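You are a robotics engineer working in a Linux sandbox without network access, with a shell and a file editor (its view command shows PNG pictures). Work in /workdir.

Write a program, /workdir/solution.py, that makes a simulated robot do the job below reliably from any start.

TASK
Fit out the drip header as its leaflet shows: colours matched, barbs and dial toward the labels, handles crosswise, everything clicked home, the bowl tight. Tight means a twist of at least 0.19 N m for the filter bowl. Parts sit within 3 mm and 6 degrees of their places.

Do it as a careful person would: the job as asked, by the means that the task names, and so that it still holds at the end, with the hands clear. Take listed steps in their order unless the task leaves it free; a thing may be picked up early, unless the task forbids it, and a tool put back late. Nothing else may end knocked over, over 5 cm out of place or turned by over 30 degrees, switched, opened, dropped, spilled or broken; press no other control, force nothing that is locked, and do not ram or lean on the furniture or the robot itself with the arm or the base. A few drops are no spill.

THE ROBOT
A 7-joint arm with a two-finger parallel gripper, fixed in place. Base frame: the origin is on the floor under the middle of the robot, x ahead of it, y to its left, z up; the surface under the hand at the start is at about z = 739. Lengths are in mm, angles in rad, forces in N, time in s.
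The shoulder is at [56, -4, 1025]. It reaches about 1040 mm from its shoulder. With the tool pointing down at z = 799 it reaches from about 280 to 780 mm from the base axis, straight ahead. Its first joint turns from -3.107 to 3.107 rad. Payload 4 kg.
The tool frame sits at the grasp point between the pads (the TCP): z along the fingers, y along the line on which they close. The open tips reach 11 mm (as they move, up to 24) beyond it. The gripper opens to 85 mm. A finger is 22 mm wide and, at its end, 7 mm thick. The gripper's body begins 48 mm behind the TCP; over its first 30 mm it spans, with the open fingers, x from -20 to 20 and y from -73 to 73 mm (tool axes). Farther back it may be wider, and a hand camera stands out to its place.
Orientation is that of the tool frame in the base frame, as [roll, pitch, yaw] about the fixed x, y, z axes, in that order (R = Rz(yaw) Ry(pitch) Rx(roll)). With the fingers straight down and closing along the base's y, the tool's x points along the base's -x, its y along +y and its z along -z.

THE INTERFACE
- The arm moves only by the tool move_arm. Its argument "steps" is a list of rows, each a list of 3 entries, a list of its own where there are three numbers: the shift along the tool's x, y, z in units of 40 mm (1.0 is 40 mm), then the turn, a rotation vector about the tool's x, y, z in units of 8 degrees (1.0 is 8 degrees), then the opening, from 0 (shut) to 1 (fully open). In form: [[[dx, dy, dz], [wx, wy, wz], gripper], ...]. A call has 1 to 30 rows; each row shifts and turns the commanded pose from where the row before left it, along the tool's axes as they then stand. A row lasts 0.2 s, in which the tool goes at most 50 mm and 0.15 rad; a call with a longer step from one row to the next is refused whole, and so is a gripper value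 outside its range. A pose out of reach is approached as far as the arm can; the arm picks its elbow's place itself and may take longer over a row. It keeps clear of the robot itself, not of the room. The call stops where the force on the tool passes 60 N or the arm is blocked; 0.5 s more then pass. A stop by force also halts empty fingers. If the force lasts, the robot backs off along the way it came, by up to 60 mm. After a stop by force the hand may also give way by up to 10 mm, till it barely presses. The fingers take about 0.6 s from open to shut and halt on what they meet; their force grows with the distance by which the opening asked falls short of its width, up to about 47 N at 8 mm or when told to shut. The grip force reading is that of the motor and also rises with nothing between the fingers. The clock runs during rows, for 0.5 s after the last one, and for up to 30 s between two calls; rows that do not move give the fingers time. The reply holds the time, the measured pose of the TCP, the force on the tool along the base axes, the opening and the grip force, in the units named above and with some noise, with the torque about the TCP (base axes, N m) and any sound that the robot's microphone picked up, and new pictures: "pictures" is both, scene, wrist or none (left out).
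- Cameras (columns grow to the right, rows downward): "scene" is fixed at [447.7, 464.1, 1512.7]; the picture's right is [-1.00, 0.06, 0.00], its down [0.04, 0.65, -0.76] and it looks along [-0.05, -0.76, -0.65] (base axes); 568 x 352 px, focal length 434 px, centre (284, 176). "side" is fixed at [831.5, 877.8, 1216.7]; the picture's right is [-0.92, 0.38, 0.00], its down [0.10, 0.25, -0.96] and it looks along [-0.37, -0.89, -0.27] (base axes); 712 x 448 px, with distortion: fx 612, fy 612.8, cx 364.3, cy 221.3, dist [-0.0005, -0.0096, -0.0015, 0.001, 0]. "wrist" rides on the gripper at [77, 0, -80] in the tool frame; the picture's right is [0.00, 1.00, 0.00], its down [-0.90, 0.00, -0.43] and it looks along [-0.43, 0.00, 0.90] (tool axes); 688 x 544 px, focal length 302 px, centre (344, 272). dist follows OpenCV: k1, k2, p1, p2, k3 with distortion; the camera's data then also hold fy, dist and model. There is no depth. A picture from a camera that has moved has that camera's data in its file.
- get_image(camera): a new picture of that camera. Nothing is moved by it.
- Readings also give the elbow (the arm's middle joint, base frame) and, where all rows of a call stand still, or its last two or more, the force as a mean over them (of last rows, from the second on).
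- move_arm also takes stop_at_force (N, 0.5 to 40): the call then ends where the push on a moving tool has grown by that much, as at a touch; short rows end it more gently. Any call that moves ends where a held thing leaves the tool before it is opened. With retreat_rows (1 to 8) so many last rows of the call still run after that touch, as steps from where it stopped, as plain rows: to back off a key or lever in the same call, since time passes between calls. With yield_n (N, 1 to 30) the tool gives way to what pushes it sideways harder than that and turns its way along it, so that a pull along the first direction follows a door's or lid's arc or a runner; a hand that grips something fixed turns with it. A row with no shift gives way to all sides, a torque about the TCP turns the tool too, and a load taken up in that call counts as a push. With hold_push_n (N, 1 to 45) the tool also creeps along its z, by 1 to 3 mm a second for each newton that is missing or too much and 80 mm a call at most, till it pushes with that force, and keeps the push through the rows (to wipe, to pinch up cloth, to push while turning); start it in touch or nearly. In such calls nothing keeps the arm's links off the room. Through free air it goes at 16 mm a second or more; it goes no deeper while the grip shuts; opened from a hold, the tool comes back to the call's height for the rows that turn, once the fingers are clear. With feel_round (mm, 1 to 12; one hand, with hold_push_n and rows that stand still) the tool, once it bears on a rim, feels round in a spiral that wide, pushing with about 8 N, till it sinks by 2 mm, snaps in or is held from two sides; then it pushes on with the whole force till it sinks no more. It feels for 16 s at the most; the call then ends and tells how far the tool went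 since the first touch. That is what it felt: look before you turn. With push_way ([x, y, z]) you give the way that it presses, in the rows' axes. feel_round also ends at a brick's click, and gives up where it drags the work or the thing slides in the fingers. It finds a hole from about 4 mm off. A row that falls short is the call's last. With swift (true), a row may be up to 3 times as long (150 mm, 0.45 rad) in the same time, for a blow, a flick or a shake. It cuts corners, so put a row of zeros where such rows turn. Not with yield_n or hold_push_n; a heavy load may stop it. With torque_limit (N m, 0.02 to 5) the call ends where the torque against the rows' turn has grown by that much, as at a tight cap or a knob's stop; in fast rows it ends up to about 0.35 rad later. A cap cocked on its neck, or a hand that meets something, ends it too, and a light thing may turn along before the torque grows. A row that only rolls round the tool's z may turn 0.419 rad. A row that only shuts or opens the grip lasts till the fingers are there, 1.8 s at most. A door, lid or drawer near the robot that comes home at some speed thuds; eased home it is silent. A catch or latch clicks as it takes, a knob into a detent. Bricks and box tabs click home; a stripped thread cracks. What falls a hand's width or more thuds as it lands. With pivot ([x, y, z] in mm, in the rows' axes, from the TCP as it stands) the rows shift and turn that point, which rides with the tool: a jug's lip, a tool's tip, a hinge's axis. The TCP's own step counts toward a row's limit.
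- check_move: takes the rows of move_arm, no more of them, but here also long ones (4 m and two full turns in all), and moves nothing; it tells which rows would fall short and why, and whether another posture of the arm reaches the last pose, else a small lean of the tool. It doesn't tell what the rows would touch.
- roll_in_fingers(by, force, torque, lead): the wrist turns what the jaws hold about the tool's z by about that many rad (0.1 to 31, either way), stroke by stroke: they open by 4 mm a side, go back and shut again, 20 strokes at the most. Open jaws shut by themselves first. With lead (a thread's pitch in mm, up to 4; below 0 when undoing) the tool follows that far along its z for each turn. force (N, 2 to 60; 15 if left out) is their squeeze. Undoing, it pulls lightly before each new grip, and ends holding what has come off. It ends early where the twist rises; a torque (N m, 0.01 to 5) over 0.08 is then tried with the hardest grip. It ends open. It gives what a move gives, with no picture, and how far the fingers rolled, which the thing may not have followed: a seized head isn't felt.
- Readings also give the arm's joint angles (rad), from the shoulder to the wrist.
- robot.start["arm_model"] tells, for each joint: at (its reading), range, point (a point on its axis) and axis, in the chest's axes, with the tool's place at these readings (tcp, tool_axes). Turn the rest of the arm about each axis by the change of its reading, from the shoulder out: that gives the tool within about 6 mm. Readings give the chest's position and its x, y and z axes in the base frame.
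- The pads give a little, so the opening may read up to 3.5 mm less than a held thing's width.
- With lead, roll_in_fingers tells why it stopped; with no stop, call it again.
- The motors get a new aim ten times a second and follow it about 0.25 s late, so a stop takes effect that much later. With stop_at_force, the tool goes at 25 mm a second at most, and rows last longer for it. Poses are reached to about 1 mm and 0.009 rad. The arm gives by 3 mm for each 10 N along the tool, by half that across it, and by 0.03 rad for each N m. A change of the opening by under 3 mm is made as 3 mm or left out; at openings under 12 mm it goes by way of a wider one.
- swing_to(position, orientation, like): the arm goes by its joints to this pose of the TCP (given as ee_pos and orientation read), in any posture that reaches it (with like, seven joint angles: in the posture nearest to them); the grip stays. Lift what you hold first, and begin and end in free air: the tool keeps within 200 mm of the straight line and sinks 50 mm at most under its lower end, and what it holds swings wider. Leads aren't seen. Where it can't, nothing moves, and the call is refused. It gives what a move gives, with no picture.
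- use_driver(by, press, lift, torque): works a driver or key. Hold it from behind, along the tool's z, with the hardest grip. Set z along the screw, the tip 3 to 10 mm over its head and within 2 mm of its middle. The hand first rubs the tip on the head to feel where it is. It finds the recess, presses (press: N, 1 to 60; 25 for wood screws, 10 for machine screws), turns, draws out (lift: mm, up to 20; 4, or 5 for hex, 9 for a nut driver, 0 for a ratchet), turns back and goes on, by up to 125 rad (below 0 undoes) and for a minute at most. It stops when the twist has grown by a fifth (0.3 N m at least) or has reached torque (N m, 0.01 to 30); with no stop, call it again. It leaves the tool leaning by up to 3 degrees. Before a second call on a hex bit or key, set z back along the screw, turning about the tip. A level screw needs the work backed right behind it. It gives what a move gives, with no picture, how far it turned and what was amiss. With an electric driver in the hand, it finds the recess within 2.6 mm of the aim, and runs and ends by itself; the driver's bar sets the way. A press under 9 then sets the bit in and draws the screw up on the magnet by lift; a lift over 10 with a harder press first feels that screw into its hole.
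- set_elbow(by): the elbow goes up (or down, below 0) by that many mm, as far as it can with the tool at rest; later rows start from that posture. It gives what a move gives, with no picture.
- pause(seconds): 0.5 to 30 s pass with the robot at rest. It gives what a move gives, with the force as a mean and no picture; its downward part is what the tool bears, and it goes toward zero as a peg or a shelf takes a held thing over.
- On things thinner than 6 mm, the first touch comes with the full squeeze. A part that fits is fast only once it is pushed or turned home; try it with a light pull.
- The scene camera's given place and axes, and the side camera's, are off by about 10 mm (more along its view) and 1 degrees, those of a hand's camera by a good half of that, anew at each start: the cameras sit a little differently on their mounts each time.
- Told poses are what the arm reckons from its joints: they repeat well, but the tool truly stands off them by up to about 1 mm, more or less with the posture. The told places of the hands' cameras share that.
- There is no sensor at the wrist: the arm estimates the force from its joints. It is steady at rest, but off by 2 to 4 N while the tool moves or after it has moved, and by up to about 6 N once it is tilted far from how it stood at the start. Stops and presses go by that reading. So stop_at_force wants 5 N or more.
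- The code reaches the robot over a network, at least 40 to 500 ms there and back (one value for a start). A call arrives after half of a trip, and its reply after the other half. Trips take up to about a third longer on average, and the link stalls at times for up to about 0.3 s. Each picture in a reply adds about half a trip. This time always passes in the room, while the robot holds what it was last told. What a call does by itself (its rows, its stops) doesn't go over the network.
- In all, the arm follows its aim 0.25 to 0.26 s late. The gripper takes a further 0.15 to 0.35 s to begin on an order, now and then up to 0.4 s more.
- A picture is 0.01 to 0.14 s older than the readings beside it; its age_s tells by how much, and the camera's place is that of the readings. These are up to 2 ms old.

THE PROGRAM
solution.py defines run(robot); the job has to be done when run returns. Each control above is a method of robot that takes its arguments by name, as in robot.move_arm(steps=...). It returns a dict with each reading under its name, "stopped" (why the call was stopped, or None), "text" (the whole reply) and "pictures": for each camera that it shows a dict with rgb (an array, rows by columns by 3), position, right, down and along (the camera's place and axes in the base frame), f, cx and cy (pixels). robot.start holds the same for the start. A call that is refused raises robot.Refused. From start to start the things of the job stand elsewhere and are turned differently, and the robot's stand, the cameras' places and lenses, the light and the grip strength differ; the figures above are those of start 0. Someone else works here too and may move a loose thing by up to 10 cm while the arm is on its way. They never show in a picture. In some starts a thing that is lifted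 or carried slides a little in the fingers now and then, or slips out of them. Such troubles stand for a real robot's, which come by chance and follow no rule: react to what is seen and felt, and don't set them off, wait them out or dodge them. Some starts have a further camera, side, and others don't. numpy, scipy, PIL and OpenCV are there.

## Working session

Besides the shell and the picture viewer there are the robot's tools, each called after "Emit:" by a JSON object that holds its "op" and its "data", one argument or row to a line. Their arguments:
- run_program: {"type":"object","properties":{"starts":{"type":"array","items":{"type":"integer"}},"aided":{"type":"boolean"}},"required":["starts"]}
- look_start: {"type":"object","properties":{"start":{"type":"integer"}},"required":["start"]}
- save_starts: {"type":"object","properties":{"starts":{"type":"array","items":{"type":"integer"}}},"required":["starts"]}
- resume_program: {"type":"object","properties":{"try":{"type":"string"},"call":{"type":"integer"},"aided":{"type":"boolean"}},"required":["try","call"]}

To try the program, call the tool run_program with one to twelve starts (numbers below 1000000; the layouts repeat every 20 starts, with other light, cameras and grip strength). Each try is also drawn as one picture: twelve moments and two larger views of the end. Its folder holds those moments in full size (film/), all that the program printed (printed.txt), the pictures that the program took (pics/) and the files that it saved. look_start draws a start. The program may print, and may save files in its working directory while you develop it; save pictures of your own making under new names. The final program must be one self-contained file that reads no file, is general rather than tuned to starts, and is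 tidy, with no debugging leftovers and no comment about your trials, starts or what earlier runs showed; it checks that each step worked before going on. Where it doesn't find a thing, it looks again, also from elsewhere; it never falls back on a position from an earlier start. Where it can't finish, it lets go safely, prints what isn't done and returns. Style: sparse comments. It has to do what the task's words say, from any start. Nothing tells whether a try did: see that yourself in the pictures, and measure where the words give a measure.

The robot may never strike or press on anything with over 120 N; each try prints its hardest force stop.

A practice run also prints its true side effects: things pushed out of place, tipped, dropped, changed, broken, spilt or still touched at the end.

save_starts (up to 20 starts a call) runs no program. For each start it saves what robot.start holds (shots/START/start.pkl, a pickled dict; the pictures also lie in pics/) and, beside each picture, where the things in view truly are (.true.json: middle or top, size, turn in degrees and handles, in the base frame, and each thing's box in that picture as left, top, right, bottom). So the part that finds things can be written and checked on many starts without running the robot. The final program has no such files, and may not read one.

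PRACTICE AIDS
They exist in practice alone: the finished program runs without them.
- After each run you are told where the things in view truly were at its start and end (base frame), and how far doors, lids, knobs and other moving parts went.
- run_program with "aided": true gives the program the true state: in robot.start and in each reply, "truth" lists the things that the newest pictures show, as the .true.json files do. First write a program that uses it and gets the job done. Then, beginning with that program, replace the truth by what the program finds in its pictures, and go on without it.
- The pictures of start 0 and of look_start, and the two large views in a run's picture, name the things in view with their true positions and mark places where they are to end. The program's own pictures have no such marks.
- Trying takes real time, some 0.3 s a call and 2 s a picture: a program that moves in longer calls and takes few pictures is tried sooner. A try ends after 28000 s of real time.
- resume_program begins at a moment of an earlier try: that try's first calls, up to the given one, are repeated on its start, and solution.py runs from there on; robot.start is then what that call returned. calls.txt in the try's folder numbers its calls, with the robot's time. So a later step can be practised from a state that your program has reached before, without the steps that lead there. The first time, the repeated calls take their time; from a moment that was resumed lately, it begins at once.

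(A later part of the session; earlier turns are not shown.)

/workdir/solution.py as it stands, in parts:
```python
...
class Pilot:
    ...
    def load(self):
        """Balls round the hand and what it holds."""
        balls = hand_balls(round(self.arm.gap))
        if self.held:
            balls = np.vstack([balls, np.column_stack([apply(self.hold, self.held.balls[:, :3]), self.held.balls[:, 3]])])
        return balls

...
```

View /workdir/runs/030_start109/film.png

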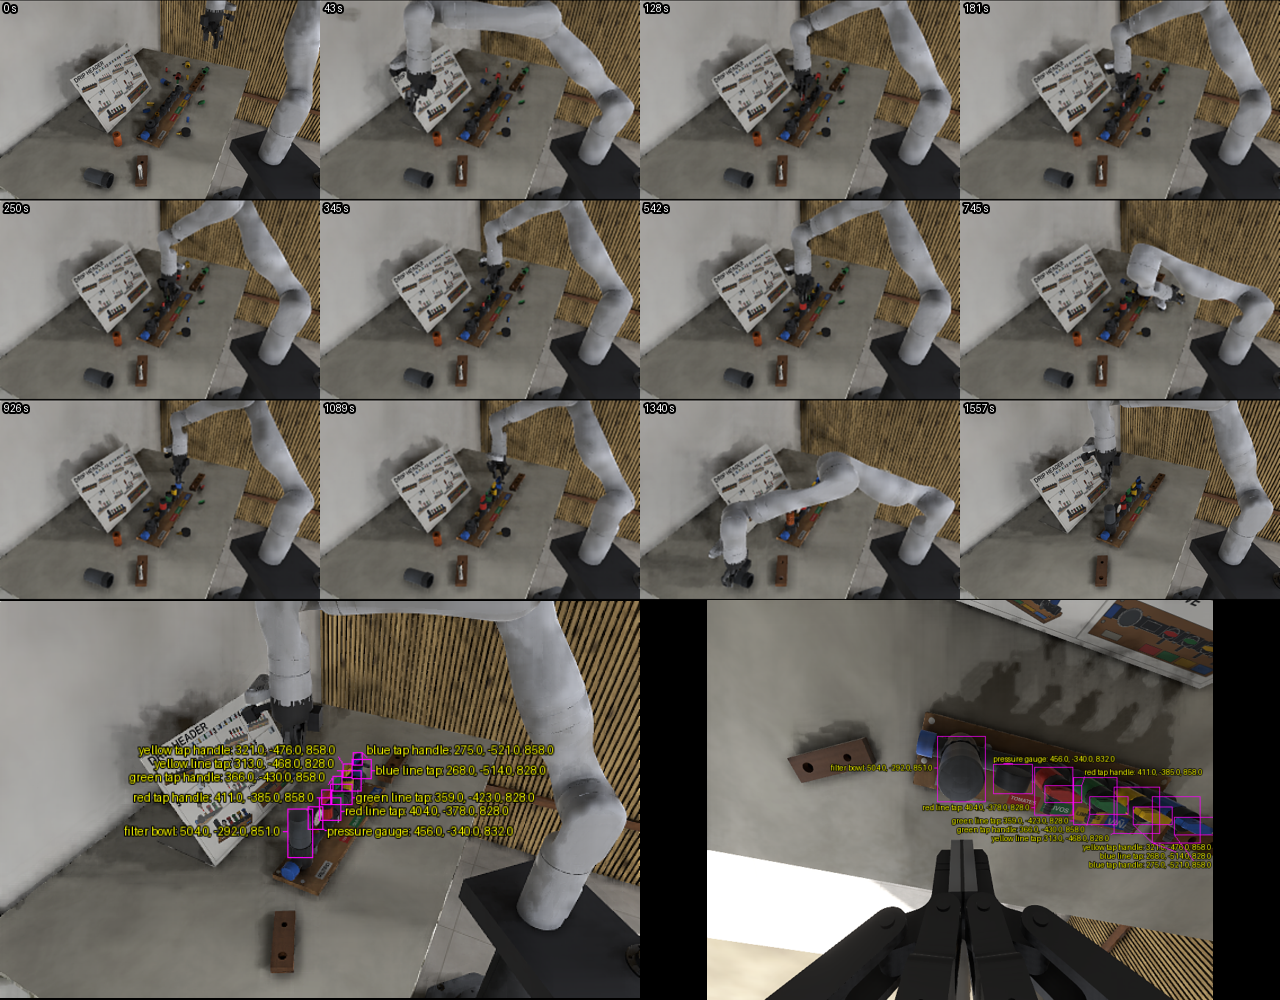

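View /workdir/runs/030_start110/film.png

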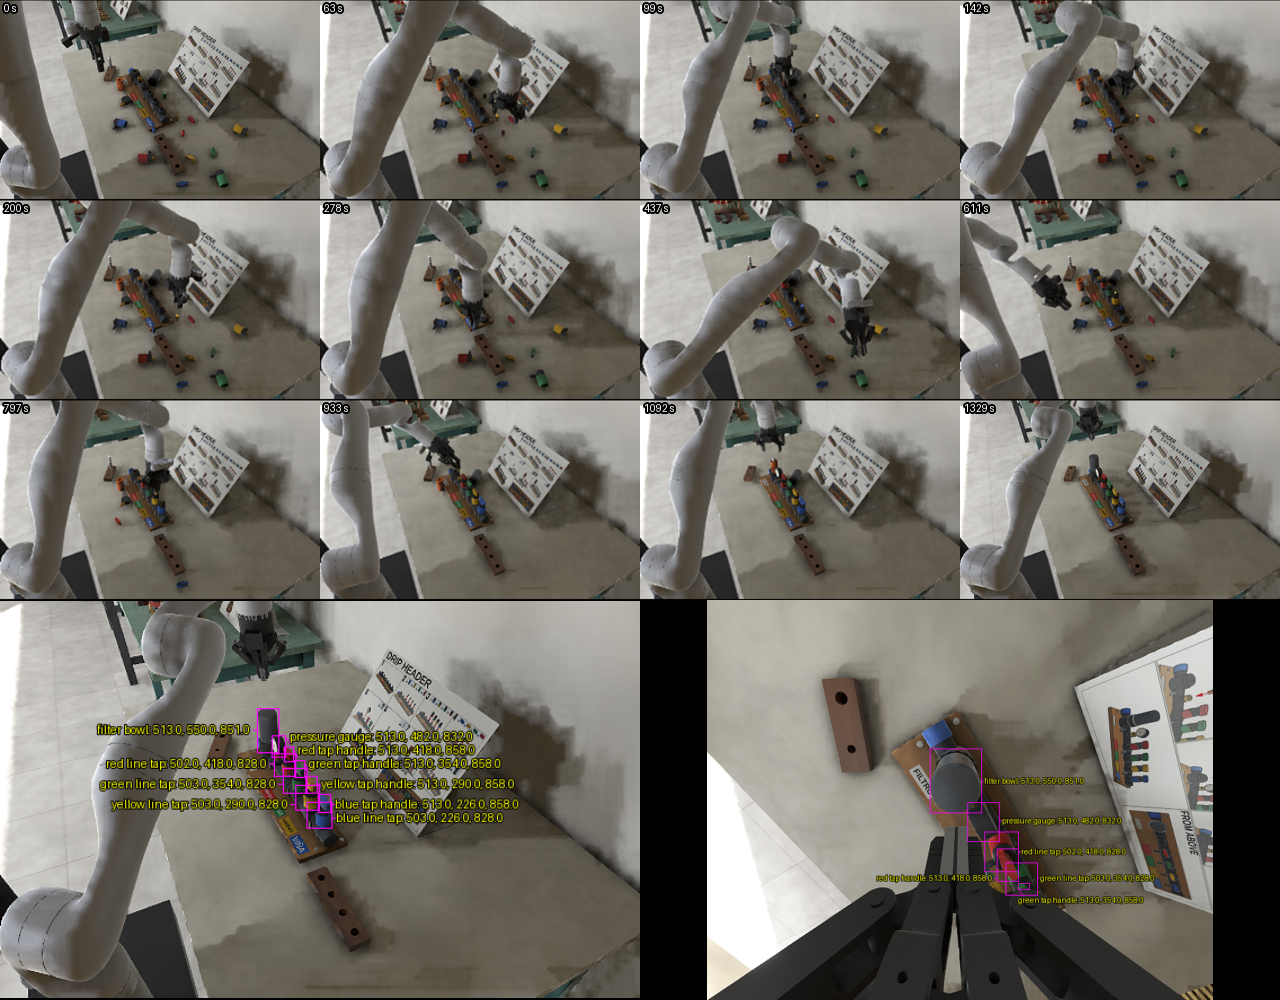

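Emit:
{"op": "run_program", "data": {
  "starts": [111,112,113,114,115,116,117,118,119,120]
}}

```text
start 111: the program ran to its end; ended at 1413 s after 792 calls; force stops 0; side effects: none; picture: runs/031_start111/film.png
truly, at the start (base frame, mm): filter disc pack middle [438.0, 233.0, 771.0], turned -48.0 degrees; red flow cartridge middle [749.0, -196.0, 755.0], turned -104.0 degrees; green flow cartridge middle [703.0, -116.0, 755.0], turned 60.0 degrees; yellow flow cartridge middle [387.0, 14.0, 755.0], turned 112.0 degrees; blue flow cartridge middle [427.0, -345.0, 755.0], turned -173.0 degrees; filter spine middle [504.0, 436.0, 791.0], turned -77.0 degrees; filter bowl middle [689.0, 514.0, 766.0], turned -99.0 degrees; pressure gauge middle [437.0, 116.0, 750.0], turned -9.0 degrees; red line tap middle [634.0, -189.0, 753.0], turned -178.0 degrees; red tap handle middle [563.0, -379.0, 747.0], turned 100.0 degrees; green line tap middle [720.0, -354.0, 753.0], turned -37.0 degrees; green tap handle middle [633.0, -298.0, 747.0], turned 85.0 degrees; yellow line tap middle [545.0, -519.0, 753.0], turned -14.0 degrees; yellow tap handle middle [642.0, -361.0, 747.0], turned 102.0 degrees; blue line tap middle [644.0, -467.0, 753.0], turned -102.0 degrees; blue tap handle middle [456.0, -22.0, 747.0], turned 40.0 degrees
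truly, at the end (base frame, mm): filter disc pack middle [563.0, 201.0, 841.0], turned -56.0 degrees; red flow cartridge middle [564.0, 68.0, 813.0], turned -105.0 degrees; green flow cartridge middle [563.0, 4.0, 813.0], turned 57.0 degrees; yellow flow cartridge middle [563.0, -60.0, 813.0], turned 116.0 degrees; blue flow cartridge middle [564.0, -124.0, 813.0], turned -171.0 degrees; filter spine middle [563.0, 200.0, 843.0], turned -76.0 degrees; filter bowl middle [563.0, 200.0, 851.0], turned 148.0 degrees; pressure gauge middle [563.0, 132.0, 832.0], turned -90.0 degrees; red line tap middle [553.0, 68.0, 828.0], turned -92.0 degrees; red tap handle middle [563.0, 68.0, 858.0], turned 90.0 degrees; green line tap middle [552.0, 4.0, 828.0], turned -90.0 degrees; green tap handle middle [563.0, 4.0, 858.0], turned 91.0 degrees; yellow line tap middle [552.0, -60.0, 828.0], turned -90.0 degrees; yellow tap handle middle [563.0, -60.0, 858.0], turned 91.0 degrees; blue line tap middle [552.0, -124.0, 828.0], turned -90.0 degrees; blue tap handle middle [563.0, -124.0, 858.0], turned 91.0 degrees
bowl: it has turned in the fingers
The drip header is fitted out.

start 112: the program ran to its end; ended at 1378 s after 830 calls; force stops 0; side effects: none; picture: runs/031_start112/film.png
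truly, at the start (base frame, mm): filter disc pack middle [365.0, -1.0, 771.0], turned 154.0 degrees; red flow cartridge middle [406.0, -373.0, 755.0], turned -133.0 degrees; green flow cartridge middle [427.0, -137.0, 755.0], turned 174.0 degrees; yellow flow cartridge middle [431.0, -100.0, 755.0], turned -3.0 degrees; blue flow cartridge middle [603.0, -429.0, 755.0], turned -159.0 degrees; filter spine middle [373.0, 327.0, 791.0], turned -61.0 degrees; filter bowl middle [617.0, 432.0, 766.0], turned 58.0 degrees; pressure gauge middle [638.0, 238.0, 758.0], turned -144.0 degrees; red line tap middle [740.0, -351.0, 753.0], turned 55.0 degrees; red tap handle middle [586.0, -240.0, 747.0], turned 37.0 degrees; green line tap middle [650.0, -505.0, 753.0], turned 63.0 degrees; green tap handle middle [424.0, -313.0, 747.0], turned 81.0 degrees; yellow line tap middle [504.0, -538.0, 753.0], turned 99.0 degrees; yellow tap handle middle [650.0, 74.0, 747.0], turned 87.0 degrees; blue line tap middle [674.0, -232.0, 753.0], turned 24.0 degrees; blue tap handle middle [659.0, -367.0, 747.0], turned -85.0 degrees
truly, at the end (base frame, mm): filter disc pack middle [564.0, 150.0, 841.0], turned -158.0 degrees; red flow cartridge middle [564.0, 18.0, 813.0], turned -130.0 degrees; green flow cartridge middle [563.0, -46.0, 813.0], turned 176.0 degrees; yellow flow cartridge middle [564.0, -110.0, 813.0], turned -5.0 degrees; blue flow cartridge middle [563.0, -175.0, 813.0], turned -154.0 degrees; filter spine middle [563.0, 150.0, 843.0], turned -64.0 degrees; filter bowl middle [563.0, 150.0, 851.0], turned -33.0 degrees; pressure gauge middle [563.0, 82.0, 832.0], turned -89.0 degrees; red line tap middle [552.0, 18.0, 828.0], turned -90.0 degrees; red tap handle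 middle [563.0, 18.0, 858.0], turned 90.0 degrees; green line tap middle [553.0, -46.0, 828.0], turned -89.0 degrees; green tap handle middle [563.0, -46.0, 858.0], turned 91.0 degrees; yellow line tap middle [553.0, -110.0, 828.0], turned -90.0 degrees; yellow tap handle middle [563.0, -110.0, 858.0], turned 90.0 degrees; blue line tap middle [553.0, -174.0, 828.0], turned -91.0 degrees; blue tap handle middle [563.0, -174.0, 858.0], turned -90.0 degrees
The drip header is fitted out.

start 113: the program ran to its end; ended at 1538 s after 816 calls; force stops 0; side effects: none; picture: runs/031_start113/film.png
truly, at the start (base frame, mm): filter disc pack middle [554.0, 534.0, 771.0], turned -42.0 degrees; red flow cartridge middle [310.0, -98.0, 755.0], turned -140.0 degrees; green flow cartridge middle [627.0, -221.0, 755.0], turned 1.0 degrees; yellow flow cartridge middle [701.0, -307.0, 755.0], turned 146.0 degrees; blue flow cartridge middle [564.0, -188.0, 755.0], turned -159.0 degrees; filter spine middle [436.0, 501.0, 791.0], turned -120.0 degrees; filter bowl middle [658.0, 243.0, 766.0], turned 52.0 degrees; pressure gauge middle [349.0, 190.0, 750.0], turned 142.0 degrees; red line tap middle [795.0, -156.0, 753.0], turned 143.0 degrees; red tap handle middle [755.0, -276.0, 747.0], turned 84.0 degrees; green line tap middle [604.0, -307.0, 753.0], turned 179.0 degrees; green tap handle middle [330.0, -300.0, 747.0], turned -84.0 degrees; yellow line tap middle [444.0, 37.0, 753.0], turned -158.0 degrees; yellow tap handle middle [355.0, -51.0, 747.0], turned 5.0 degrees; blue line tap middle [634.0, 68.0, 756.0], turned -42.0 degrees; blue tap handle middle [638.0, 151.0, 747.0], turned 94.0 degrees
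truly, at the end (base frame, mm): filter disc pack middle [564.0, 299.0, 841.0], turned -40.0 degrees; red flow cartridge middle [563.0, 168.0, 813.0], turned -142.0 degrees; green flow cartridge middle [563.0, 104.0, 813.0], turned -3.0 degrees; yellow flow cartridge middle [563.0, 40.0, 813.0], turned 146.0 degrees; blue flow cartridge middle [563.0, -24.0, 813.0], turned -159.0 degrees; filter spine middle [563.0, 300.0, 843.0], turned -138.0 degrees; filter bowl middle [563.0, 300.0, 851.0], turned -166.0 degrees; pressure gauge middle [563.0, 232.0, 832.0], turned -89.0 degrees; red line tap middle [553.0, 168.0, 828.0], turned -91.0 degrees; red tap handle middle [563.0, 168.0, 858.0], turned 88.0 degrees; green line tap middle [553.0, 104.0, 828.0], turned -90.0 degrees; green tap handle middle [563.0, 104.0, 858.0], turned -89.0 degrees; yellow line tap middle [553.0, 40.0, 828.0], turned -91.0 degrees; yellow tap handle middle [563.0, 40.0, 858.0], turned 90.0 degrees; blue line tap middle [553.0, -24.0, 828.0], turned -89.0 degrees; blue tap handle middle [563.0, -24.0, 858.0], turned 91.0 degrees
The drip header is fitted out.

start 114: the program ran to its end; ended at 1359 s after 801 calls; force stops 0; side effects: none; picture: runs/031_start114/film.png
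truly, at the start (base frame, mm): filter disc pack middle [690.0, -76.0, 771.0], turned -108.0 degrees; red flow cartridge middle [304.0, -479.0, 755.0], turned -149.0 degrees; green flow cartridge middle [134.0, -493.0, 755.0], turned 176.0 degrees; yellow flow cartridge middle [103.0, -660.0, 755.0], turned -144.0 degrees; blue flow cartridge middle [271.0, -367.0, 755.0], turned -74.0 degrees; filter spine middle [648.0, 51.0, 791.0], turned -153.0 degrees; filter bowl middle [646.0, -265.0, 766.0], turned 34.0 degrees; pressure gauge middle [514.0, -122.0, 750.0], turned -114.0 degrees; red line tap middle [444.0, -440.0, 756.0], turned 18.0 degrees; red tap handle middle [30.0, -613.0, 747.0], turned 15.0 degrees; green line tap middle [146.0, -398.0, 753.0], turned 103.0 degrees; green tap handle middle [442.0, -790.0, 747.0], turned 145.0 degrees; yellow line tap middle [561.0, -363.0, 753.0], turned -33.0 degrees; yellow tap handle middle [317.0, -325.0, 747.0], turned 176.0 degrees; blue line tap middle [266.0, -606.0, 753.0], turned 107.0 degrees; blue tap handle middle [208.0, -683.0, 747.0], turned 117.0 degrees
truly, at the end (base frame, mm): filter disc pack middle [576.0, -221.0, 841.0], turned -100.0 degrees; green flow cartridge middle [437.0, -360.0, 813.0], turned 175.0 degrees; yellow flow cartridge middle [392.0, -405.0, 813.0], turned -144.0 degrees; blue flow cartridge middle [346.0, -451.0, 813.0], turned -73.0 degrees; filter spine middle [575.0, -221.0, 843.0], turned -153.0 degrees; filter bowl middle [575.0, -221.0, 851.0], turned 153.0 degrees; pressure gauge middle [527.0, -269.0, 832.0], turned -135.0 degrees; red line tap middle [474.0, -307.0, 828.0], turned -135.0 degrees; red tap handle middle [482.0, -314.0, 858.0], turned 45.0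 degrees; green line tap middle [429.0, -352.0, 828.0], turned -135.0 degrees; green tap handle middle [436.0, -360.0, 858.0], turned 45.0 degrees; yellow line tap middle [384.0, -397.0, 828.0], turned -136.0 degrees; yellow tap handle middle [391.0, -405.0, 858.0], turned -135.0 degrees; blue line tap middle [339.0, -443.0, 828.0], turned -136.0 degrees; blue tap handle middle [346.0, -450.0, 858.0], turned 44.0 degrees; drip header leaflet middle [747.0, -432.0, 872.0], turned -128.0 degrees
The drip header is fitted out.

start 115: the program ran to its end; ended at 1571 s after 792 calls; force stops 0; side effects: none; picture: runs/031_start115/film.png
truly, at the start (base frame, mm): filter disc pack middle [605.0, 365.0, 771.0], turned 113.0 degrees; red flow cartridge middle [767.0, -270.0, 755.0], turned -176.0 degrees; green flow cartridge middle [676.0, -385.0, 755.0], turned -35.0 degrees; yellow flow cartridge middle [817.0, -156.0, 755.0], turned -76.0 degrees; blue flow cartridge middle [646.0, -227.0, 755.0], turned 70.0 degrees; filter spine middle [454.0, 427.0, 791.0], turned -91.0 degrees; filter bowl middle [559.0, 612.0, 766.0], turned -138.0 degrees; pressure gauge middle [604.0, 180.0, 750.0], turned 69.0 degrees; red line tap middle [297.0, -87.0, 753.0], turned 125.0 degrees; red tap handle middle [403.0, -66.0, 747.0], turned 8.0 degrees; green line tap middle [552.0, -456.0, 753.0], turned 134.0 degrees; green tap handle middle [288.0, -225.0, 747.0], turned 74.0 degrees; yellow line tap middle [631.0, -156.0, 753.0], turned 73.0 degrees; yellow tap handle middle [393.0, -369.0, 747.0], turned -156.0 degrees; blue line tap middle [380.0, -240.0, 753.0], turned -89.0 degrees; blue tap handle middle [393.0, -15.0, 747.0], turned -37.0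 degrees
truly, at the end (base frame, mm): filter disc pack middle [514.0, 251.0, 841.0], turned 124.0 degrees; red flow cartridge middle [513.0, 118.0, 813.0], turned -159.0 degrees; green flow cartridge middle [514.0, 54.0, 813.0], turned -35.0 degrees; yellow flow cartridge middle [514.0, -10.0, 813.0], turned -72.0 degrees; blue flow cartridge middle [513.0, -74.0, 813.0], turned 71.0 degrees; filter spine middle [513.0, 250.0, 843.0], turned -86.0 degrees; filter bowl middle [513.0, 250.0, 851.0], turned -98.0 degrees; pressure gauge middle [513.0, 182.0, 832.0], turned -89.0 degrees; red line tap middle [503.0, 118.0, 828.0], turned -91.0 degrees; red tap handle middle [513.0, 118.0, 858.0], turned 90.0 degrees; green line tap middle [503.0, 54.0, 828.0], turned -89.0 degrees; green tap handle middle [513.0, 54.0, 858.0], turned 91.0 degrees; yellow line tap middle [502.0, -10.0, 828.0], turned -90.0 degrees; yellow tap handle middle [513.0, -10.0, 858.0], turned -90.0 degrees; blue line tap middle [503.0, -74.0, 828.0], turned -91.0 degrees; blue tap handle middle [513.0, -74.0, 858.0], turned -90.0 degrees
bowl: it has turned in the fingers
The drip header is fitted out.

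start 116: the program ran to its end; ended at 1425 s after 818 calls; force stops 0; side effects: none; picture: runs/031_start116/film.png
truly, at the start (base frame, mm): filter disc pack middle [623.0, -352.0, 771.0], turned 31.0 degrees; red flow cartridge middle [487.0, -529.0, 755.0], turned 176.0 degrees; green flow cartridge middle [204.0, -696.0, 755.0], turned 53.0 degrees; yellow flow cartridge middle [507.0, -613.0, 755.0], turned -60.0 degrees; blue flow cartridge middle [158.0, -701.0, 755.0], turned -131.0 degrees; filter spine middle [675.0, -60.0, 791.0], turned -132.0 degrees; filter bowl middle [786.0, -224.0, 766.0], turned -18.0 degrees; pressure gauge middle [755.0, 2.0, 750.0], turned -32.0 degrees; red line tap middle [430.0, -567.0, 753.0], turned -125.0 degrees; red tap handle middle [86.0, -583.0, 747.0], turned 64.0 degrees; green line tap middle [313.0, -662.0, 753.0], turned -6.0 degrees; green tap handle middle [366.0, -220.0, 747.0], turned 34.0 degrees; yellow line tap middle [546.0, -479.0, 753.0], turned 105.0 degrees; yellow tap handle middle [392.0, -636.0, 747.0], turned 10.0 degrees; blue line tap middle [286.0, -330.0, 753.0], turned -69.0 degrees; blue tap handle middle [408.0, -285.0, 747.0], turned 155.0 degrees
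truly, at the end (base frame, mm): filter disc pack middle [611.0, -256.0, 841.0], turned 48.0 degrees; red flow cartridge middle [518.0, -350.0, 813.0], turned 172.0 degrees; green flow cartridge middle [472.0, -395.0, 813.0], turned 53.0 degrees; yellow flow cartridge middle [427.0, -441.0, 814.0], turned -57.0 degrees; blue flow cartridge middle [382.0, -486.0, 813.0], turned -131.0 degrees; filter spine middle [610.0, -256.0, 843.0], turned -126.0 degrees; filter bowl middle [610.0, -256.0, 851.0], turned 97.0 degrees; pressure gauge middle [562.0, -305.0, 832.0], turned -134.0 degrees; red line tap middle [510.0, -342.0, 828.0], turned -135.0 degrees; red tap handle middle [517.0, -350.0, 858.0], turned 45.0 degrees; green line tap middle [464.0, -388.0, 828.0], turned -134.0 degrees; green tap handle middle [472.0, -395.0, 858.0], turned 45.0 degrees; yellow line tap middle [419.0, -433.0, 828.0], turned -137.0 degrees; yellow tap handle middle [427.0, -440.0, 858.0], turned 43.0 degrees; blue line tap middle [374.0, -478.0, 828.0], turned -136.0 degrees; blue tap handle middle [381.0, -486.0, 858.0], turned -135.0 degrees
The drip header is fitted out.

start 117: the program ran to its end; ended at 1394 s after 798 calls; force stops 0; side effects: none; picture: runs/031_start117/film.png
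truly, at the start (base frame, mm): filter disc pack middle [685.0, 432.0, 771.0], turned -36.0 degrees; red flow cartridge middle [517.0, -126.0, 755.0], turned -141.0 degrees; green flow cartridge middle [566.0, -351.0, 755.0], turned -133.0 degrees; yellow flow cartridge middle [823.0, -130.0, 755.0], turned 124.0 degrees; blue flow cartridge middle [639.0, -367.0, 755.0], turned 3.0 degrees; filter spine middle [509.0, 472.0, 791.0], turned -87.0 degrees; filter bowl middle [323.0, 337.0, 766.0], turned 100.0 degrees; pressure gauge middle [399.0, 229.0, 750.0], turned 67.0 degrees; red line tap middle [254.0, -130.0, 753.0], turned 158.0 degrees; red tap handle middle [570.0, -143.0, 747.0], turned 62.0 degrees; green line tap middle [325.0, -301.0, 753.0], turned 116.0 degrees; green tap handle middle [420.0, -75.0, 747.0], turned 93.0 degrees; yellow line tap middle [581.0, 85.0, 753.0], turned 157.0 degrees; yellow tap handle middle [625.0, -15.0, 747.0], turned -107.0 degrees; blue line tap middle [765.0, -273.0, 753.0], turned -134.0 degrees; blue tap handle middle [528.0, -297.0, 747.0], turned 17.0 degrees
truly, at the end (base frame, mm): filter disc pack middle [514.0, 250.0, 841.0], turned -36.0 degrees; green flow cartridge middle [514.0, 54.0, 813.0], turned -132.0 degrees; blue flow cartridge middle [513.0, -74.0, 813.0], turned 1.0 degrees; filter spine middle [513.0, 250.0, 843.0], turned -81.0 degrees; filter bowl middle [513.0, 250.0, 851.0], turned -49.0 degrees; pressure gauge middle [513.0, 182.0, 832.0], turned -90.0 degrees; red line tap middle [502.0, 118.0, 828.0], turned -90.0 degrees; red tap handle middle [513.0, 118.0, 858.0], turned 90.0 degrees; green line tap middle [502.0, 54.0, 828.0], turned -90.0 degrees; green tap handle middle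 [513.0, 54.0, 858.0], turned 90.0 degrees; yellow line tap middle [503.0, -10.0, 828.0], turned -90.0 degrees; yellow tap handle middle [513.0, -10.0, 858.0], turned -90.0 degrees; blue line tap middle [502.0, -74.0, 828.0], turned -90.0 degrees; blue tap handle middle [513.0, -74.0, 858.0], turned 90.0 degrees; filter parts holder middle [511.0, 432.0, 749.0], turned -87.0 degrees; drip header leaflet middle [795.0, 155.0, 872.0], turned -100.0 degrees
yellow tap: it is out of reach
The drip header is fitted out.

start 118: the program ran to its end; ended at 1326 s after 812 calls; force stops 0; side effects: none; picture: runs/031_start118/film.png
truly, at the start (base frame, mm): filter disc pack middle [676.0, 444.0, 771.0], turned 168.0 degrees; red flow cartridge middle [523.0, -126.0, 755.0], turned 3.0 degrees; green flow cartridge middle [386.0, 102.0, 755.0], turned -109.0 degrees; yellow flow cartridge middle [707.0, -249.0, 755.0], turned 4.0 degrees; blue flow cartridge middle [710.0, -104.0, 755.0], turned 29.0 degrees; filter spine middle [348.0, 519.0, 791.0], turned -102.0 degrees; filter bowl middle [517.0, 456.0, 766.0], turned -175.0 degrees; pressure gauge middle [359.0, 214.0, 750.0], turned -136.0 degrees; red line tap middle [315.0, -10.0, 753.0], turned 143.0 degrees; red tap handle middle [626.0, -221.0, 747.0], turned -103.0 degrees; green line tap middle [345.0, -298.0, 753.0], turned 44.0 degrees; green tap handle middle [611.0, -49.0, 747.0], turned 158.0 degrees; yellow line tap middle [586.0, 69.0, 753.0], turned 104.0 degrees; yellow tap handle middle [361.0, -117.0, 747.0], turned -26.0 degrees; blue line tap middle [542.0, -203.0, 753.0], turned 88.0 degrees; blue tap handle middle [615.0, -287.0, 747.0], turned -127.0 degrees
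truly, at the end (base frame, mm): filter disc pack middle [514.0, 351.0, 841.0], turned -178.0 degrees; red flow cartridge middle [513.0, 218.0, 813.0], turned 6.0 degrees; green flow cartridge middle [513.0, 154.0, 813.0], turned -102.0 degrees; yellow flow cartridge middle [514.0, 90.0, 813.0], turned 4.0 degrees; blue flow cartridge middle [514.0, 26.0, 813.0], turned 33.0 degrees; filter spine middle [513.0, 350.0, 843.0], turned -107.0 degrees; filter bowl middle [513.0, 350.0, 851.0], turned -30.0 degrees; pressure gauge middle [513.0, 282.0, 832.0], turned -90.0 degrees; red line tap middle [503.0, 218.0, 828.0], turned -91.0 degrees; red tap handle middle [513.0, 218.0, 858.0], turned -90.0 degrees; green line tap middle [503.0, 154.0, 828.0], turned -91.0 degrees; green tap handle middle [513.0, 154.0, 858.0], turned 91.0 degrees; yellow line tap middle [503.0, 90.0, 828.0], turned -88.0 degrees; yellow tap handle middle [513.0, 90.0, 858.0], turned -90.0 degrees; blue line tap middle [503.0, 26.0, 828.0], turned -90.0 degrees; blue tap handle middle [513.0, 26.0, 858.0], turned -90.0 degrees
green tap: it has turned in the fingers
The drip header is fitted out.

start 119: the program ran to its end; ended at 1477 s after 817 calls; force stops 0; side effects: none; picture: runs/031_start119/film.png
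truly, at the start (base frame, mm): filter disc pack middle [603.0, 47.0, 771.0], turned 168.0 degrees; red flow cartridge middle [567.0, -29.0, 755.0], turned 100.0 degrees; green flow cartridge middle [748.0, -152.0, 755.0], turned 156.0 degrees; yellow flow cartridge middle [354.0, -226.0, 755.0], turned 139.0 degrees; blue flow cartridge middle [527.0, -236.0, 755.0], turned -19.0 degrees; filter spine middle [564.0, 393.0, 791.0], turned -79.0 degrees; filter bowl middle [352.0, 355.0, 766.0], turned -153.0 degrees; pressure gauge middle [469.0, 387.0, 750.0], turned 77.0 degrees; red line tap middle [573.0, -448.0, 753.0], turned 15.0 degrees; red tap handle middle [271.0, -87.0, 747.0], turned -81.0 degrees; green line tap middle [463.0, -435.0, 753.0], turned 38.0 degrees; green tap handle middle [542.0, -135.0, 747.0], turned 139.0 degrees; yellow line tap middle [637.0, -98.0, 753.0], turned -48.0 degrees; yellow tap handle middle [689.0, -329.0, 747.0], turned 71.0 degrees; blue line tap middle [598.0, -287.0, 753.0], turned -40.0 degrees; blue tap handle middle [393.0, -55.0, 747.0], turned -55.0 degrees
truly, at the end (base frame, mm): filter disc pack middle [514.0, 250.0, 841.0], turned -151.0 degrees; red flow cartridge middle [514.0, 118.0, 813.0], turned 101.0 degrees; green flow cartridge middle [514.0, 54.0, 813.0], turned 159.0 degrees; yellow flow cartridge middle [514.0, -10.0, 813.0], turned 139.0 degrees; blue flow cartridge middle [513.0, -74.0, 813.0], turned -21.0 degrees; filter spine middle [513.0, 250.0, 843.0], turned -75.0 degrees; filter bowl middle [513.0, 250.0, 851.0], turned 90.0 degrees; pressure gauge middle [513.0, 182.0, 832.0], turned -90.0 degrees; red line tap middle [502.0, 118.0, 828.0], turned -90.0 degrees; red tap handle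 middle [513.0, 118.0, 858.0], turned -90.0 degrees; green line tap middle [503.0, 54.0, 828.0], turned -90.0 degrees; green tap handle middle [513.0, 54.0, 858.0], turned 91.0 degrees; yellow line tap middle [502.0, -10.0, 828.0], turned -90.0 degrees; yellow tap handle middle [513.0, -10.0, 858.0], turned 90.0 degrees; blue line tap middle [503.0, -74.0, 828.0], turned -89.0 degrees; blue tap handle middle [513.0, -74.0, 858.0], turned -89.0 degrees
yellow handle: the fingers missed the yellow handle
The drip header is fitted out.

start 120: the program ran to its end; ended at 1438 s after 800 calls; force stops 0; side effects: none; picture: runs/031_start120/film.png
truly, at the start (base frame, mm): filter disc pack middle [336.0, -152.0, 771.0], turned -140.0 degrees; red flow cartridge middle [237.0, -597.0, 755.0], turned 155.0 degrees; green flow cartridge middle [241.0, -787.0, 755.0], turned 57.0 degrees; yellow flow cartridge middle [282.0, -332.0, 755.0], turned -163.0 degrees; blue flow cartridge middle [405.0, -573.0, 755.0], turned -20.0 degrees; filter spine middle [717.0, 3.0, 791.0], turned -135.0 degrees; filter bowl middle [632.0, -289.0, 766.0], turned 62.0 degrees; pressure gauge middle [369.0, -170.0, 773.0], turned -34.0 degrees; red line tap middle [294.0, -254.0, 753.0], turned 168.0 degrees; red tap handle middle [210.0, -639.0, 747.0], turned -101.0 degrees; green line tap middle [26.0, -664.0, 753.0], turned -163.0 degrees; green tap handle middle [494.0, -480.0, 747.0], turned 39.0 degrees; yellow line tap middle [280.0, -679.0, 753.0], turned -49.0 degrees; yellow tap handle middle [345.0, -543.0, 747.0], turned 140.0 degrees; blue line tap middle [129.0, -375.0, 753.0], turned 146.0 degrees; blue tap handle middle [378.0, -617.0, 747.0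], turned -102.0 degrees
truly, at the end (base frame, mm): filter disc pack middle [575.0, -222.0, 841.0], turned -118.0 degrees; red flow cartridge middle [482.0, -315.0, 813.0], turned 154.0 degrees; green flow cartridge middle [437.0, -360.0, 813.0], turned 86.0 degrees; yellow flow cartridge middle [391.0, -406.0, 813.0], turned -161.0 degrees; blue flow cartridge middle [346.0, -451.0, 813.0], turned -21.0 degrees; filter spine middle [575.0, -221.0, 843.0], turned -136.0 degrees; filter bowl middle [575.0, -221.0, 851.0], turned -119.0 degrees; pressure gauge middle [527.0, -269.0, 832.0], turned -135.0 degrees; red line tap middle [474.0, -307.0, 828.0], turned -135.0 degrees; red tap handle middle [482.0, -314.0, 858.0], turned -134.0 degrees; green line tap middle [429.0, -352.0, 828.0], turned -134.0 degrees; green tap handle middle [436.0, -360.0, 858.0], turned 45.0 degrees; yellow line tap middle [384.0, -398.0, 828.0], turned -134.0 degrees; yellow tap handle middle [391.0, -405.0, 858.0], turned -134.0 degrees; blue line tap middle [338.0, -443.0, 828.0], turned -134.0 degrees; blue tap handle middle [346.0, -450.0, 858.0], turned -135.0 degrees
The drip header is fitted out.
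```

```bash
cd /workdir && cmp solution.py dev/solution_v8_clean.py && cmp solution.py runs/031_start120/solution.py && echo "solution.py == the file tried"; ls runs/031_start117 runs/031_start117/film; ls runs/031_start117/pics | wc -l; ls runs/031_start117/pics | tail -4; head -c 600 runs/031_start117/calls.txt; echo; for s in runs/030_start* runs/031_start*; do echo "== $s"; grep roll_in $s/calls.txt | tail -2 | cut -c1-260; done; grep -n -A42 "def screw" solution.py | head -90
```

```text
solution.py == the file tried
runs/031_start117:
calls.txt
film
film.png
pics
printed.txt
solution.py

runs/031_start117/film:
00_0s.png
01_75s.png
02_113s.png
03_181s.png
04_250s.png
05_344s.png
06_473s.png
07_648s.png
08_839s.png
09_1034s.png
10_1208s.png
11_1394s.png
332
829_wrist.json
829_wrist.png
832_wrist.json
832_wrist.png
1 3.3 s swing_to
2 3.4 s get_image
3 7.0 s move_arm
4 11.2 s swing_to
5 11.2 s get_image
6 15.2 s swing_to
7 18.9 s swing_to
8 19.0 s get_image
9 23.0 s swing_to
10 23.1 s get_image
11 26.5 s swing_to
12 26.6 s get_image
13 29.8 s swing_to
14 30.8 s move_arm
15 30.9 s get_image
16 33.7 s move_arm
17 33.8 s get_image
18 36.3 s swing_to
19 36.4 s get_image
20 39.6 s move_arm
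21 39.8 s get_image
22 74.9 s swing_to
23 75.0 s get_image
24 77.0 s move_arm
25 79.2 s move_arm
26 79.3 s get_image
27 80.7 s move_arm
28 80.8 s get_image
29 82.2 s move_arm
30 86.9 s move_arm
31 87.0 s get_image
32 88.0 s 
== runs/030_start109
842 1507.6 s roll_in_fingers
843 1535.8 s roll_in_fingers
== runs/030_start110
786 1271.5 s roll_in_fingers
787 1309.5 s roll_in_fingers
== runs/031_start111
777 1362.8 s roll_in_fingers
778 1390.5 s roll_in_fingers
== runs/031_start112
817 1330.3 s roll_in_fingers
818 1357.8 s roll_in_fingers
== runs/031_start113
801 1479.2 s roll_in_fingers
802 1517.0 s roll_in_fingers
== runs/031_start114
788 1304.6 s roll_in_fingers
789 1342.8 s roll_in_fingers
== runs/031_start115
778 1519.2 s roll_in_fingers
779 1547.4 s roll_in_fingers
== runs/031_start116
802 1375.8 s roll_in_fingers
803 1403.7 s roll_in_fingers
== runs/031_start117
782 1343.5 s roll_in_fingers
783 1371.6 s roll_in_fingers
== runs/031_start118
795 1276.7 s roll_in_fingers
796 1305.0 s roll_in_fingers
== runs/031_start119
801 1427.2 s roll_in_fingers
802 1455.3 s roll_in_fingers
== runs/031_start120
787 1382.4 s roll_in_fingers
788 1420.3 s roll_in_fingers
2193:    def screw(self, bowl):
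2194-        """Turns the bowl down its thread, after a turn back if it has jammed before; True once it is tight."""
2195-        T = self.reach_down(bowl, bowl.height - 30, 72)
2196-        self.move(T, 6, stop_at_force=10)
2197-        self.arm.settle(T)
2198-        if bowl.home:
2199-            self.arm.call('roll_in_fingers', by=-5.0, force=45, torque=3 * TIGHT, lead=-3)
2200-        tight = False
2201-        for _ in range(4):
2202-            self.arm.call('roll_in_fingers', by=25.0, force=30, torque=TIGHT, lead=3)
2203-            if tight := 'twist' in (self.arm.stopped or ''):
2204-                break
2205-        self.arm.set_gap(76)
2206-        self.back_off()
2207-        return tight
2208-
2209-
2210-TIGHT = 0.45
2211-TRIES, STALLS = 20, 3  # moves for one part, and attempts to set it right before it is taken out again
2212-
2213-
2214-class Job:
2215-    """Works through the leaflet's steps."""
2216-
2217-    def __init__(self, pilot):
2218-        self.pilot, self.arm, self.scene, self.hand = pilot, pilot.arm, pilot.scene, Hand(pilot)
2219-        self.busy = None  # the part that the hand is at
2220-
2221-    def inspect(self, part, views):
2222-        """Measures how a part stands in its seat, in these views and those that show how it is turned."""
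2223-        top = apply(self.scene.header, (part.x, 0, 110))
2224-        for side in part.sides:
2225-            views = views + self.pilot.look(apply(self.scene.header, (part.x, side, 270)), top, None, part)
2226-        score, T = self.scene.verify(part, views)
2227-        if score > part.least - part.leeway:
2228-            part.put(T, EXPECTED)
2229-        elif not (part.home and part.clicks):
2230-            raise Trouble(f'the {part} is not seen in its seat')
2231-
2232-    def leave(self, part):
2233-        """Takes the open hand off a part in its seat, and judges whether it is fitted."""
2234-        views = [self.pilot.picture(part)]
2235-        self.hand.back_off()
```

View /workdir/runs/031_start114/film.png

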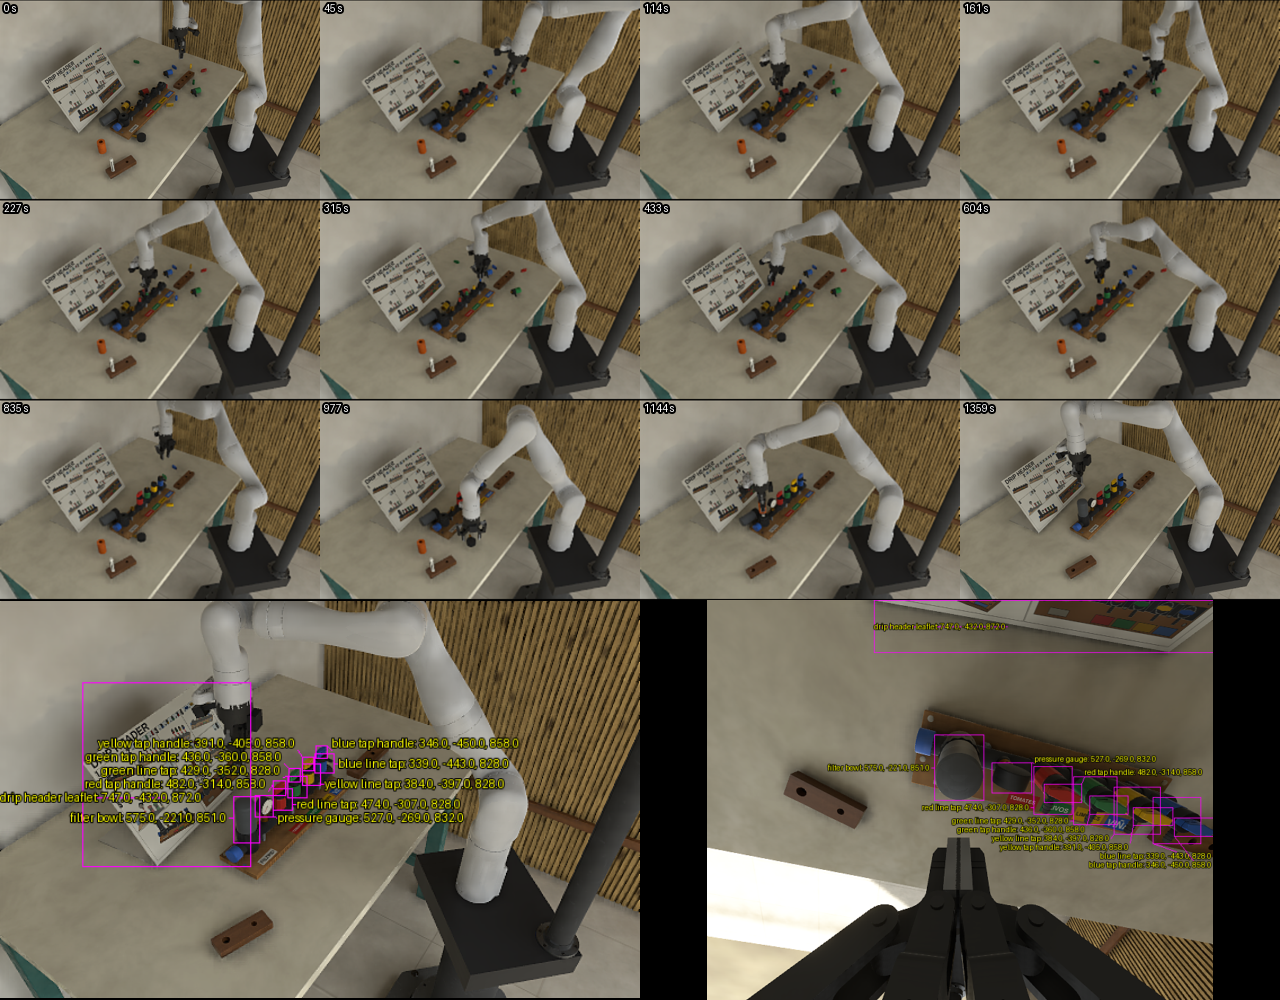

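View /workdir/runs/031_start117/film.png

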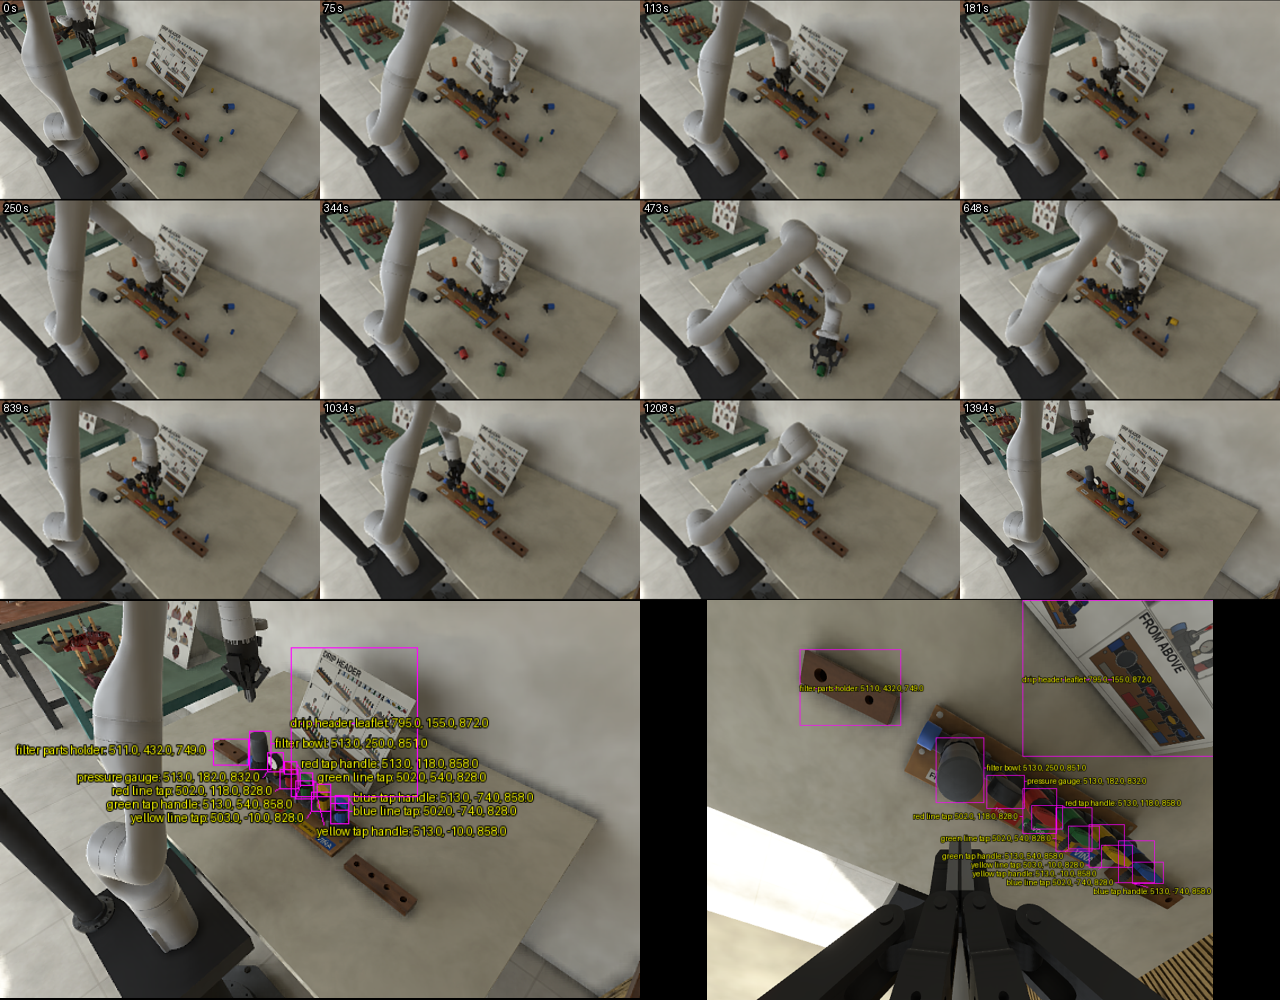

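```bash
cd /workdir && python3 - <<'E'
import glob, json, numpy as np, cv2
seats={114:[(482,-314),(436,-360),(391,-405),(346,-450)],117:[(513,118),(513,54),(513,-10),(513,-74)]}
rows=[]
for s,ps in seats.items():
    fs=sorted(glob.glob(f'runs/031_start{s}/pics/*_wrist.json'))
    J=[json.load(open(f)) for f in fs]
    if s==114: print(J[0].keys())
    for k,p in enumerate(ps):
        if (s,k) not in ((114,0),(117,0),(117,2)): continue
        got=[]
        for f,j in zip(fs,J):
            n=int(f.split('/')[-1].split('_')[0])
            if not 120<n<330: continue
            d=np.array([*p,822.])-np.array(j['position']); z=d@np.array(j['along'])
            if z<60: continue
            u=j['cx']+j['f']*(d@np.array(j['right']))/z; v=j['cy']+j['f']*(d@np.array(j['down']))/z
            if 70<u<618 and 70<v<400 and z<330: got.append((n,f,int(u),int(v)))
        print(s,k,[g[0] for g in got])
        tiles=[]
        for i in np.linspace(0,len(got)-1,7).astype(int):
            n,f,u,v=got[i]
            im=cv2.imread(f.replace('.json','.png'))[v-65:v+65,u-65:u+65]
            im=cv2.resize((255*(im/255)**0.7).astype(np.uint8),(210,210),interpolation=cv2.INTER_CUBIC)
            cv2.putText(im,f'{s} seat{k} #{n}',(3,14),0,0.45,(255,255,255),1); tiles.append(im)
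        rows.append(np.hstack(tiles))
cv2.imwrite('/tmp/hidden_cartridges.png',np.vstack(rows))
E
sed -n 2235,2376p solution.py
```

```text
dict_keys(['position', 'right', 'down', 'along', 'f', 'cx', 'cy', 'age_s'])
114 0 [121, 164, 176, 225, 303, 312, 315, 318, 329]
117 0 [161, 177, 226, 288, 295, 298, 300, 312, 314]
117 2 [161, 173, 177, 215, 223, 226, 288, 298, 300, 312, 314]
        self.hand.back_off()
        self.inspect(part, views + [self.pilot.picture(part)])
        part.fitted = part.home and self.scene.true_to_seat(part) and part.pose[2, 3] - TABLE < part.seat + 3.5

    def finish(self, part):
        """Drives home a part that stands in its seat, harder each time, and feels how high it then stands."""
        self.busy, self.arm.clicked, extra = part, False, 4 * part.stalls
        if isinstance(part, Bowl):
            part.home = self.hand.screw(part)
        elif isinstance(part, Cartridge):
            self.hand.straighten(part, 28 + extra)
        high = self.hand.press(part, extra) - part.seat
        if part.clicks:
            part.home |= self.arm.clicked or (high < 0.5 and part.stalls == STALLS - 1)
        elif not isinstance(part, Bowl):
            part.home = high < 1.7 + 0.3 * part.stalls
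        if not (part.home and -3.5 < high < 2.5):
            part.stalls = min(part.stalls + 1, STALLS - (isinstance(part, Bowl) and part.home))
            raise Trouble(f'the {part} does not go home')
        if part.turns:
            self.inspect(part, [self.pilot.picture(part)])
        else:
            part.put(self.scene.seat(part))
        part.fitted = self.scene.true_to_seat(part)

    def square(self, plan):
        self.busy = part = plan.part
        part.stalls += 1
        self.hand.square(plan)
        self.leave(part)

    def carry_out(self, plan):
        part, goal, hand = plan.part, plan.place.goal, self.hand
        self.busy = part
        if not hand.pick(part, plan.grasp):
            return
        part.home, part.stalls = False, 0
        hand.carry(goal)
        if not self.scene.in_seat(part, goal):
            part.moves += 1
            hand.set_down(plan.place)
            return
        self.arm.clicked = False
        hand.enter(goal)
        hand.push_home(part, part.pushes if plan.final else ())
        high = hand.foot() - part.seat
        part.home = self.arm.clicked if part.clicks else isinstance(part, Pack) and abs(high) < 2.5
        hand.let_go(shifted(goal, np.clip(high, 0, part.rim - part.seat) * EZ), plan.place.opening)
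        self.leave(part)

    def advance(self, part):
        """Makes one move toward fitting a part, once all things that may have moved are found again."""
        self.busy = None
        for thing in self.scene.things:
            if thing.pose is not None and thing is not part:
                with contextlib.suppress(Trouble):
                    find(self.pilot, thing)
        find(self.pilot, part)
        seated = self.scene.in_seat(part, part.pose) and part.stalls < STALLS
        if seated and self.scene.true_to_seat(part):
            return self.finish(part)
        plan = plan_for(self.pilot, part)
        turnable = seated and not part.home and (isinstance(part, Gauge) or abs(self.scene.twist(part)) < 30 * DEG)
        if turnable and plan and plan.final and self.hand.can_square(part, plan.grasp):
            return self.square(plan)
        if not plan or plan.cost > 14:
            plan = plan_room_for(self.pilot, part, plan.cost - 5 if plan else 25) or plan
        if plan:
            return self.carry_out(plan)
        self.busy = part
        if sweep := plan_sweep(self.pilot, part):
            return self.hand.sweep(part, *sweep)
        raise Stuck(f'there is no way to take hold of the {part}')

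    def recover(self):
        """Frees the hand after a step has failed; what it still holds goes down on the table."""
        pilot, arm, hand, part = self.pilot, self.arm, self.hand, self.pilot.held
        for _ in range(2):
            if hand.holding():
                with contextlib.suppress(Trouble):
                    return self.put_aside(part)
        if pilot.held:
            if hand.holding():
                arm.line(shifted(arm.tool, (TABLE - lowest(arm.tool, pilot.load())) * EZ), 4, stop_at_force=7)
            hand.let_go(self.scene.landing(part, arm.tool @ pilot.hold), hand.grasp.width + 12)
            part.moves = 0
        if self.busy:
            self.busy.lead = GLIMPSED
        if lowest(arm.tool, pilot.load()) < TABLE + 55 or clearance(arm.tool, pilot.load(), self.scene.solids()) < 20:
            arm.line(backed(arm.tool, 50), 10, stop_at_force=25)
        return None

    def put_aside(self, part):
        hand, off = self.hand, self.arm.tool @ self.pilot.hold - self.scene.seat(part)
        if np.hypot(*off[:2, 3]) < 30 and hand.foot() < part.over + 15:
            hand.move(shifted(self.arm.tool, (part.over + 15 - hand.foot()) * EZ), 10)
        hand.check_hold()
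        T, spots = self.arm.tool @ self.pilot.hold, free_spots(self.pilot, part, self.arm.tool[:3, 3])
        for rest in [part.settled(T)] + [part.resting(rest, 0, EZ) for rest in part.rests]:
            if place := table_goals(self.pilot, part, rest, spots).place(hand.grasp._replace(tool=inv(self.pilot.hold)), self.arm.tool):
                part.moves = 0
                hand.carry(place.goal)
                return hand.set_down(place)
        raise Trouble(f'there is no place for the {part}')

    def fit(self, parts):
        """Fits the parts of one step, in any order; one that gives trouble waits for the others."""
        waiting, tries = list(parts), collections.Counter()
        while waiting:
            part = waiting[0]
            tries[part] += 1
            try:
                self.advance(part)
            except Trouble as trouble:
                print(f'{part}: {trouble}')
                self.recover()
                tries[part] += TRIES // 4 * isinstance(trouble, Stuck)
                waiting = waiting[1:] + [part]
            waiting = [part for part in waiting if not part.fitted and tries[part] < TRIES]
        return all(part.fitted for part in parts)

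    def do(self):
        for thing in self.scene.things:
            with contextlib.suppress(Trouble):
                find(self.pilot, thing)
        for _, parts in itertools.groupby(self.scene.parts, type):
            if not self.fit(list(parts)):
                break


def run(robot):
    pilot = Pilot(robot)
    try:
        survey(pilot)
        Job(pilot).do()
    except Trouble as trouble:
        print(trouble)
    with contextlib.suppress(Trouble):
        pilot.arm.set_gap(85 if pilot.held else pilot.arm.gap)
        pilot.arm.rise(60)
    undone = [str(part) for part in pilot.scene.parts if not part.fitted] if pilot.scene else ['any part']
    print('Not fitted: ' + ', '.join(undone) if undone else 'The drip header is fitted out.')
```

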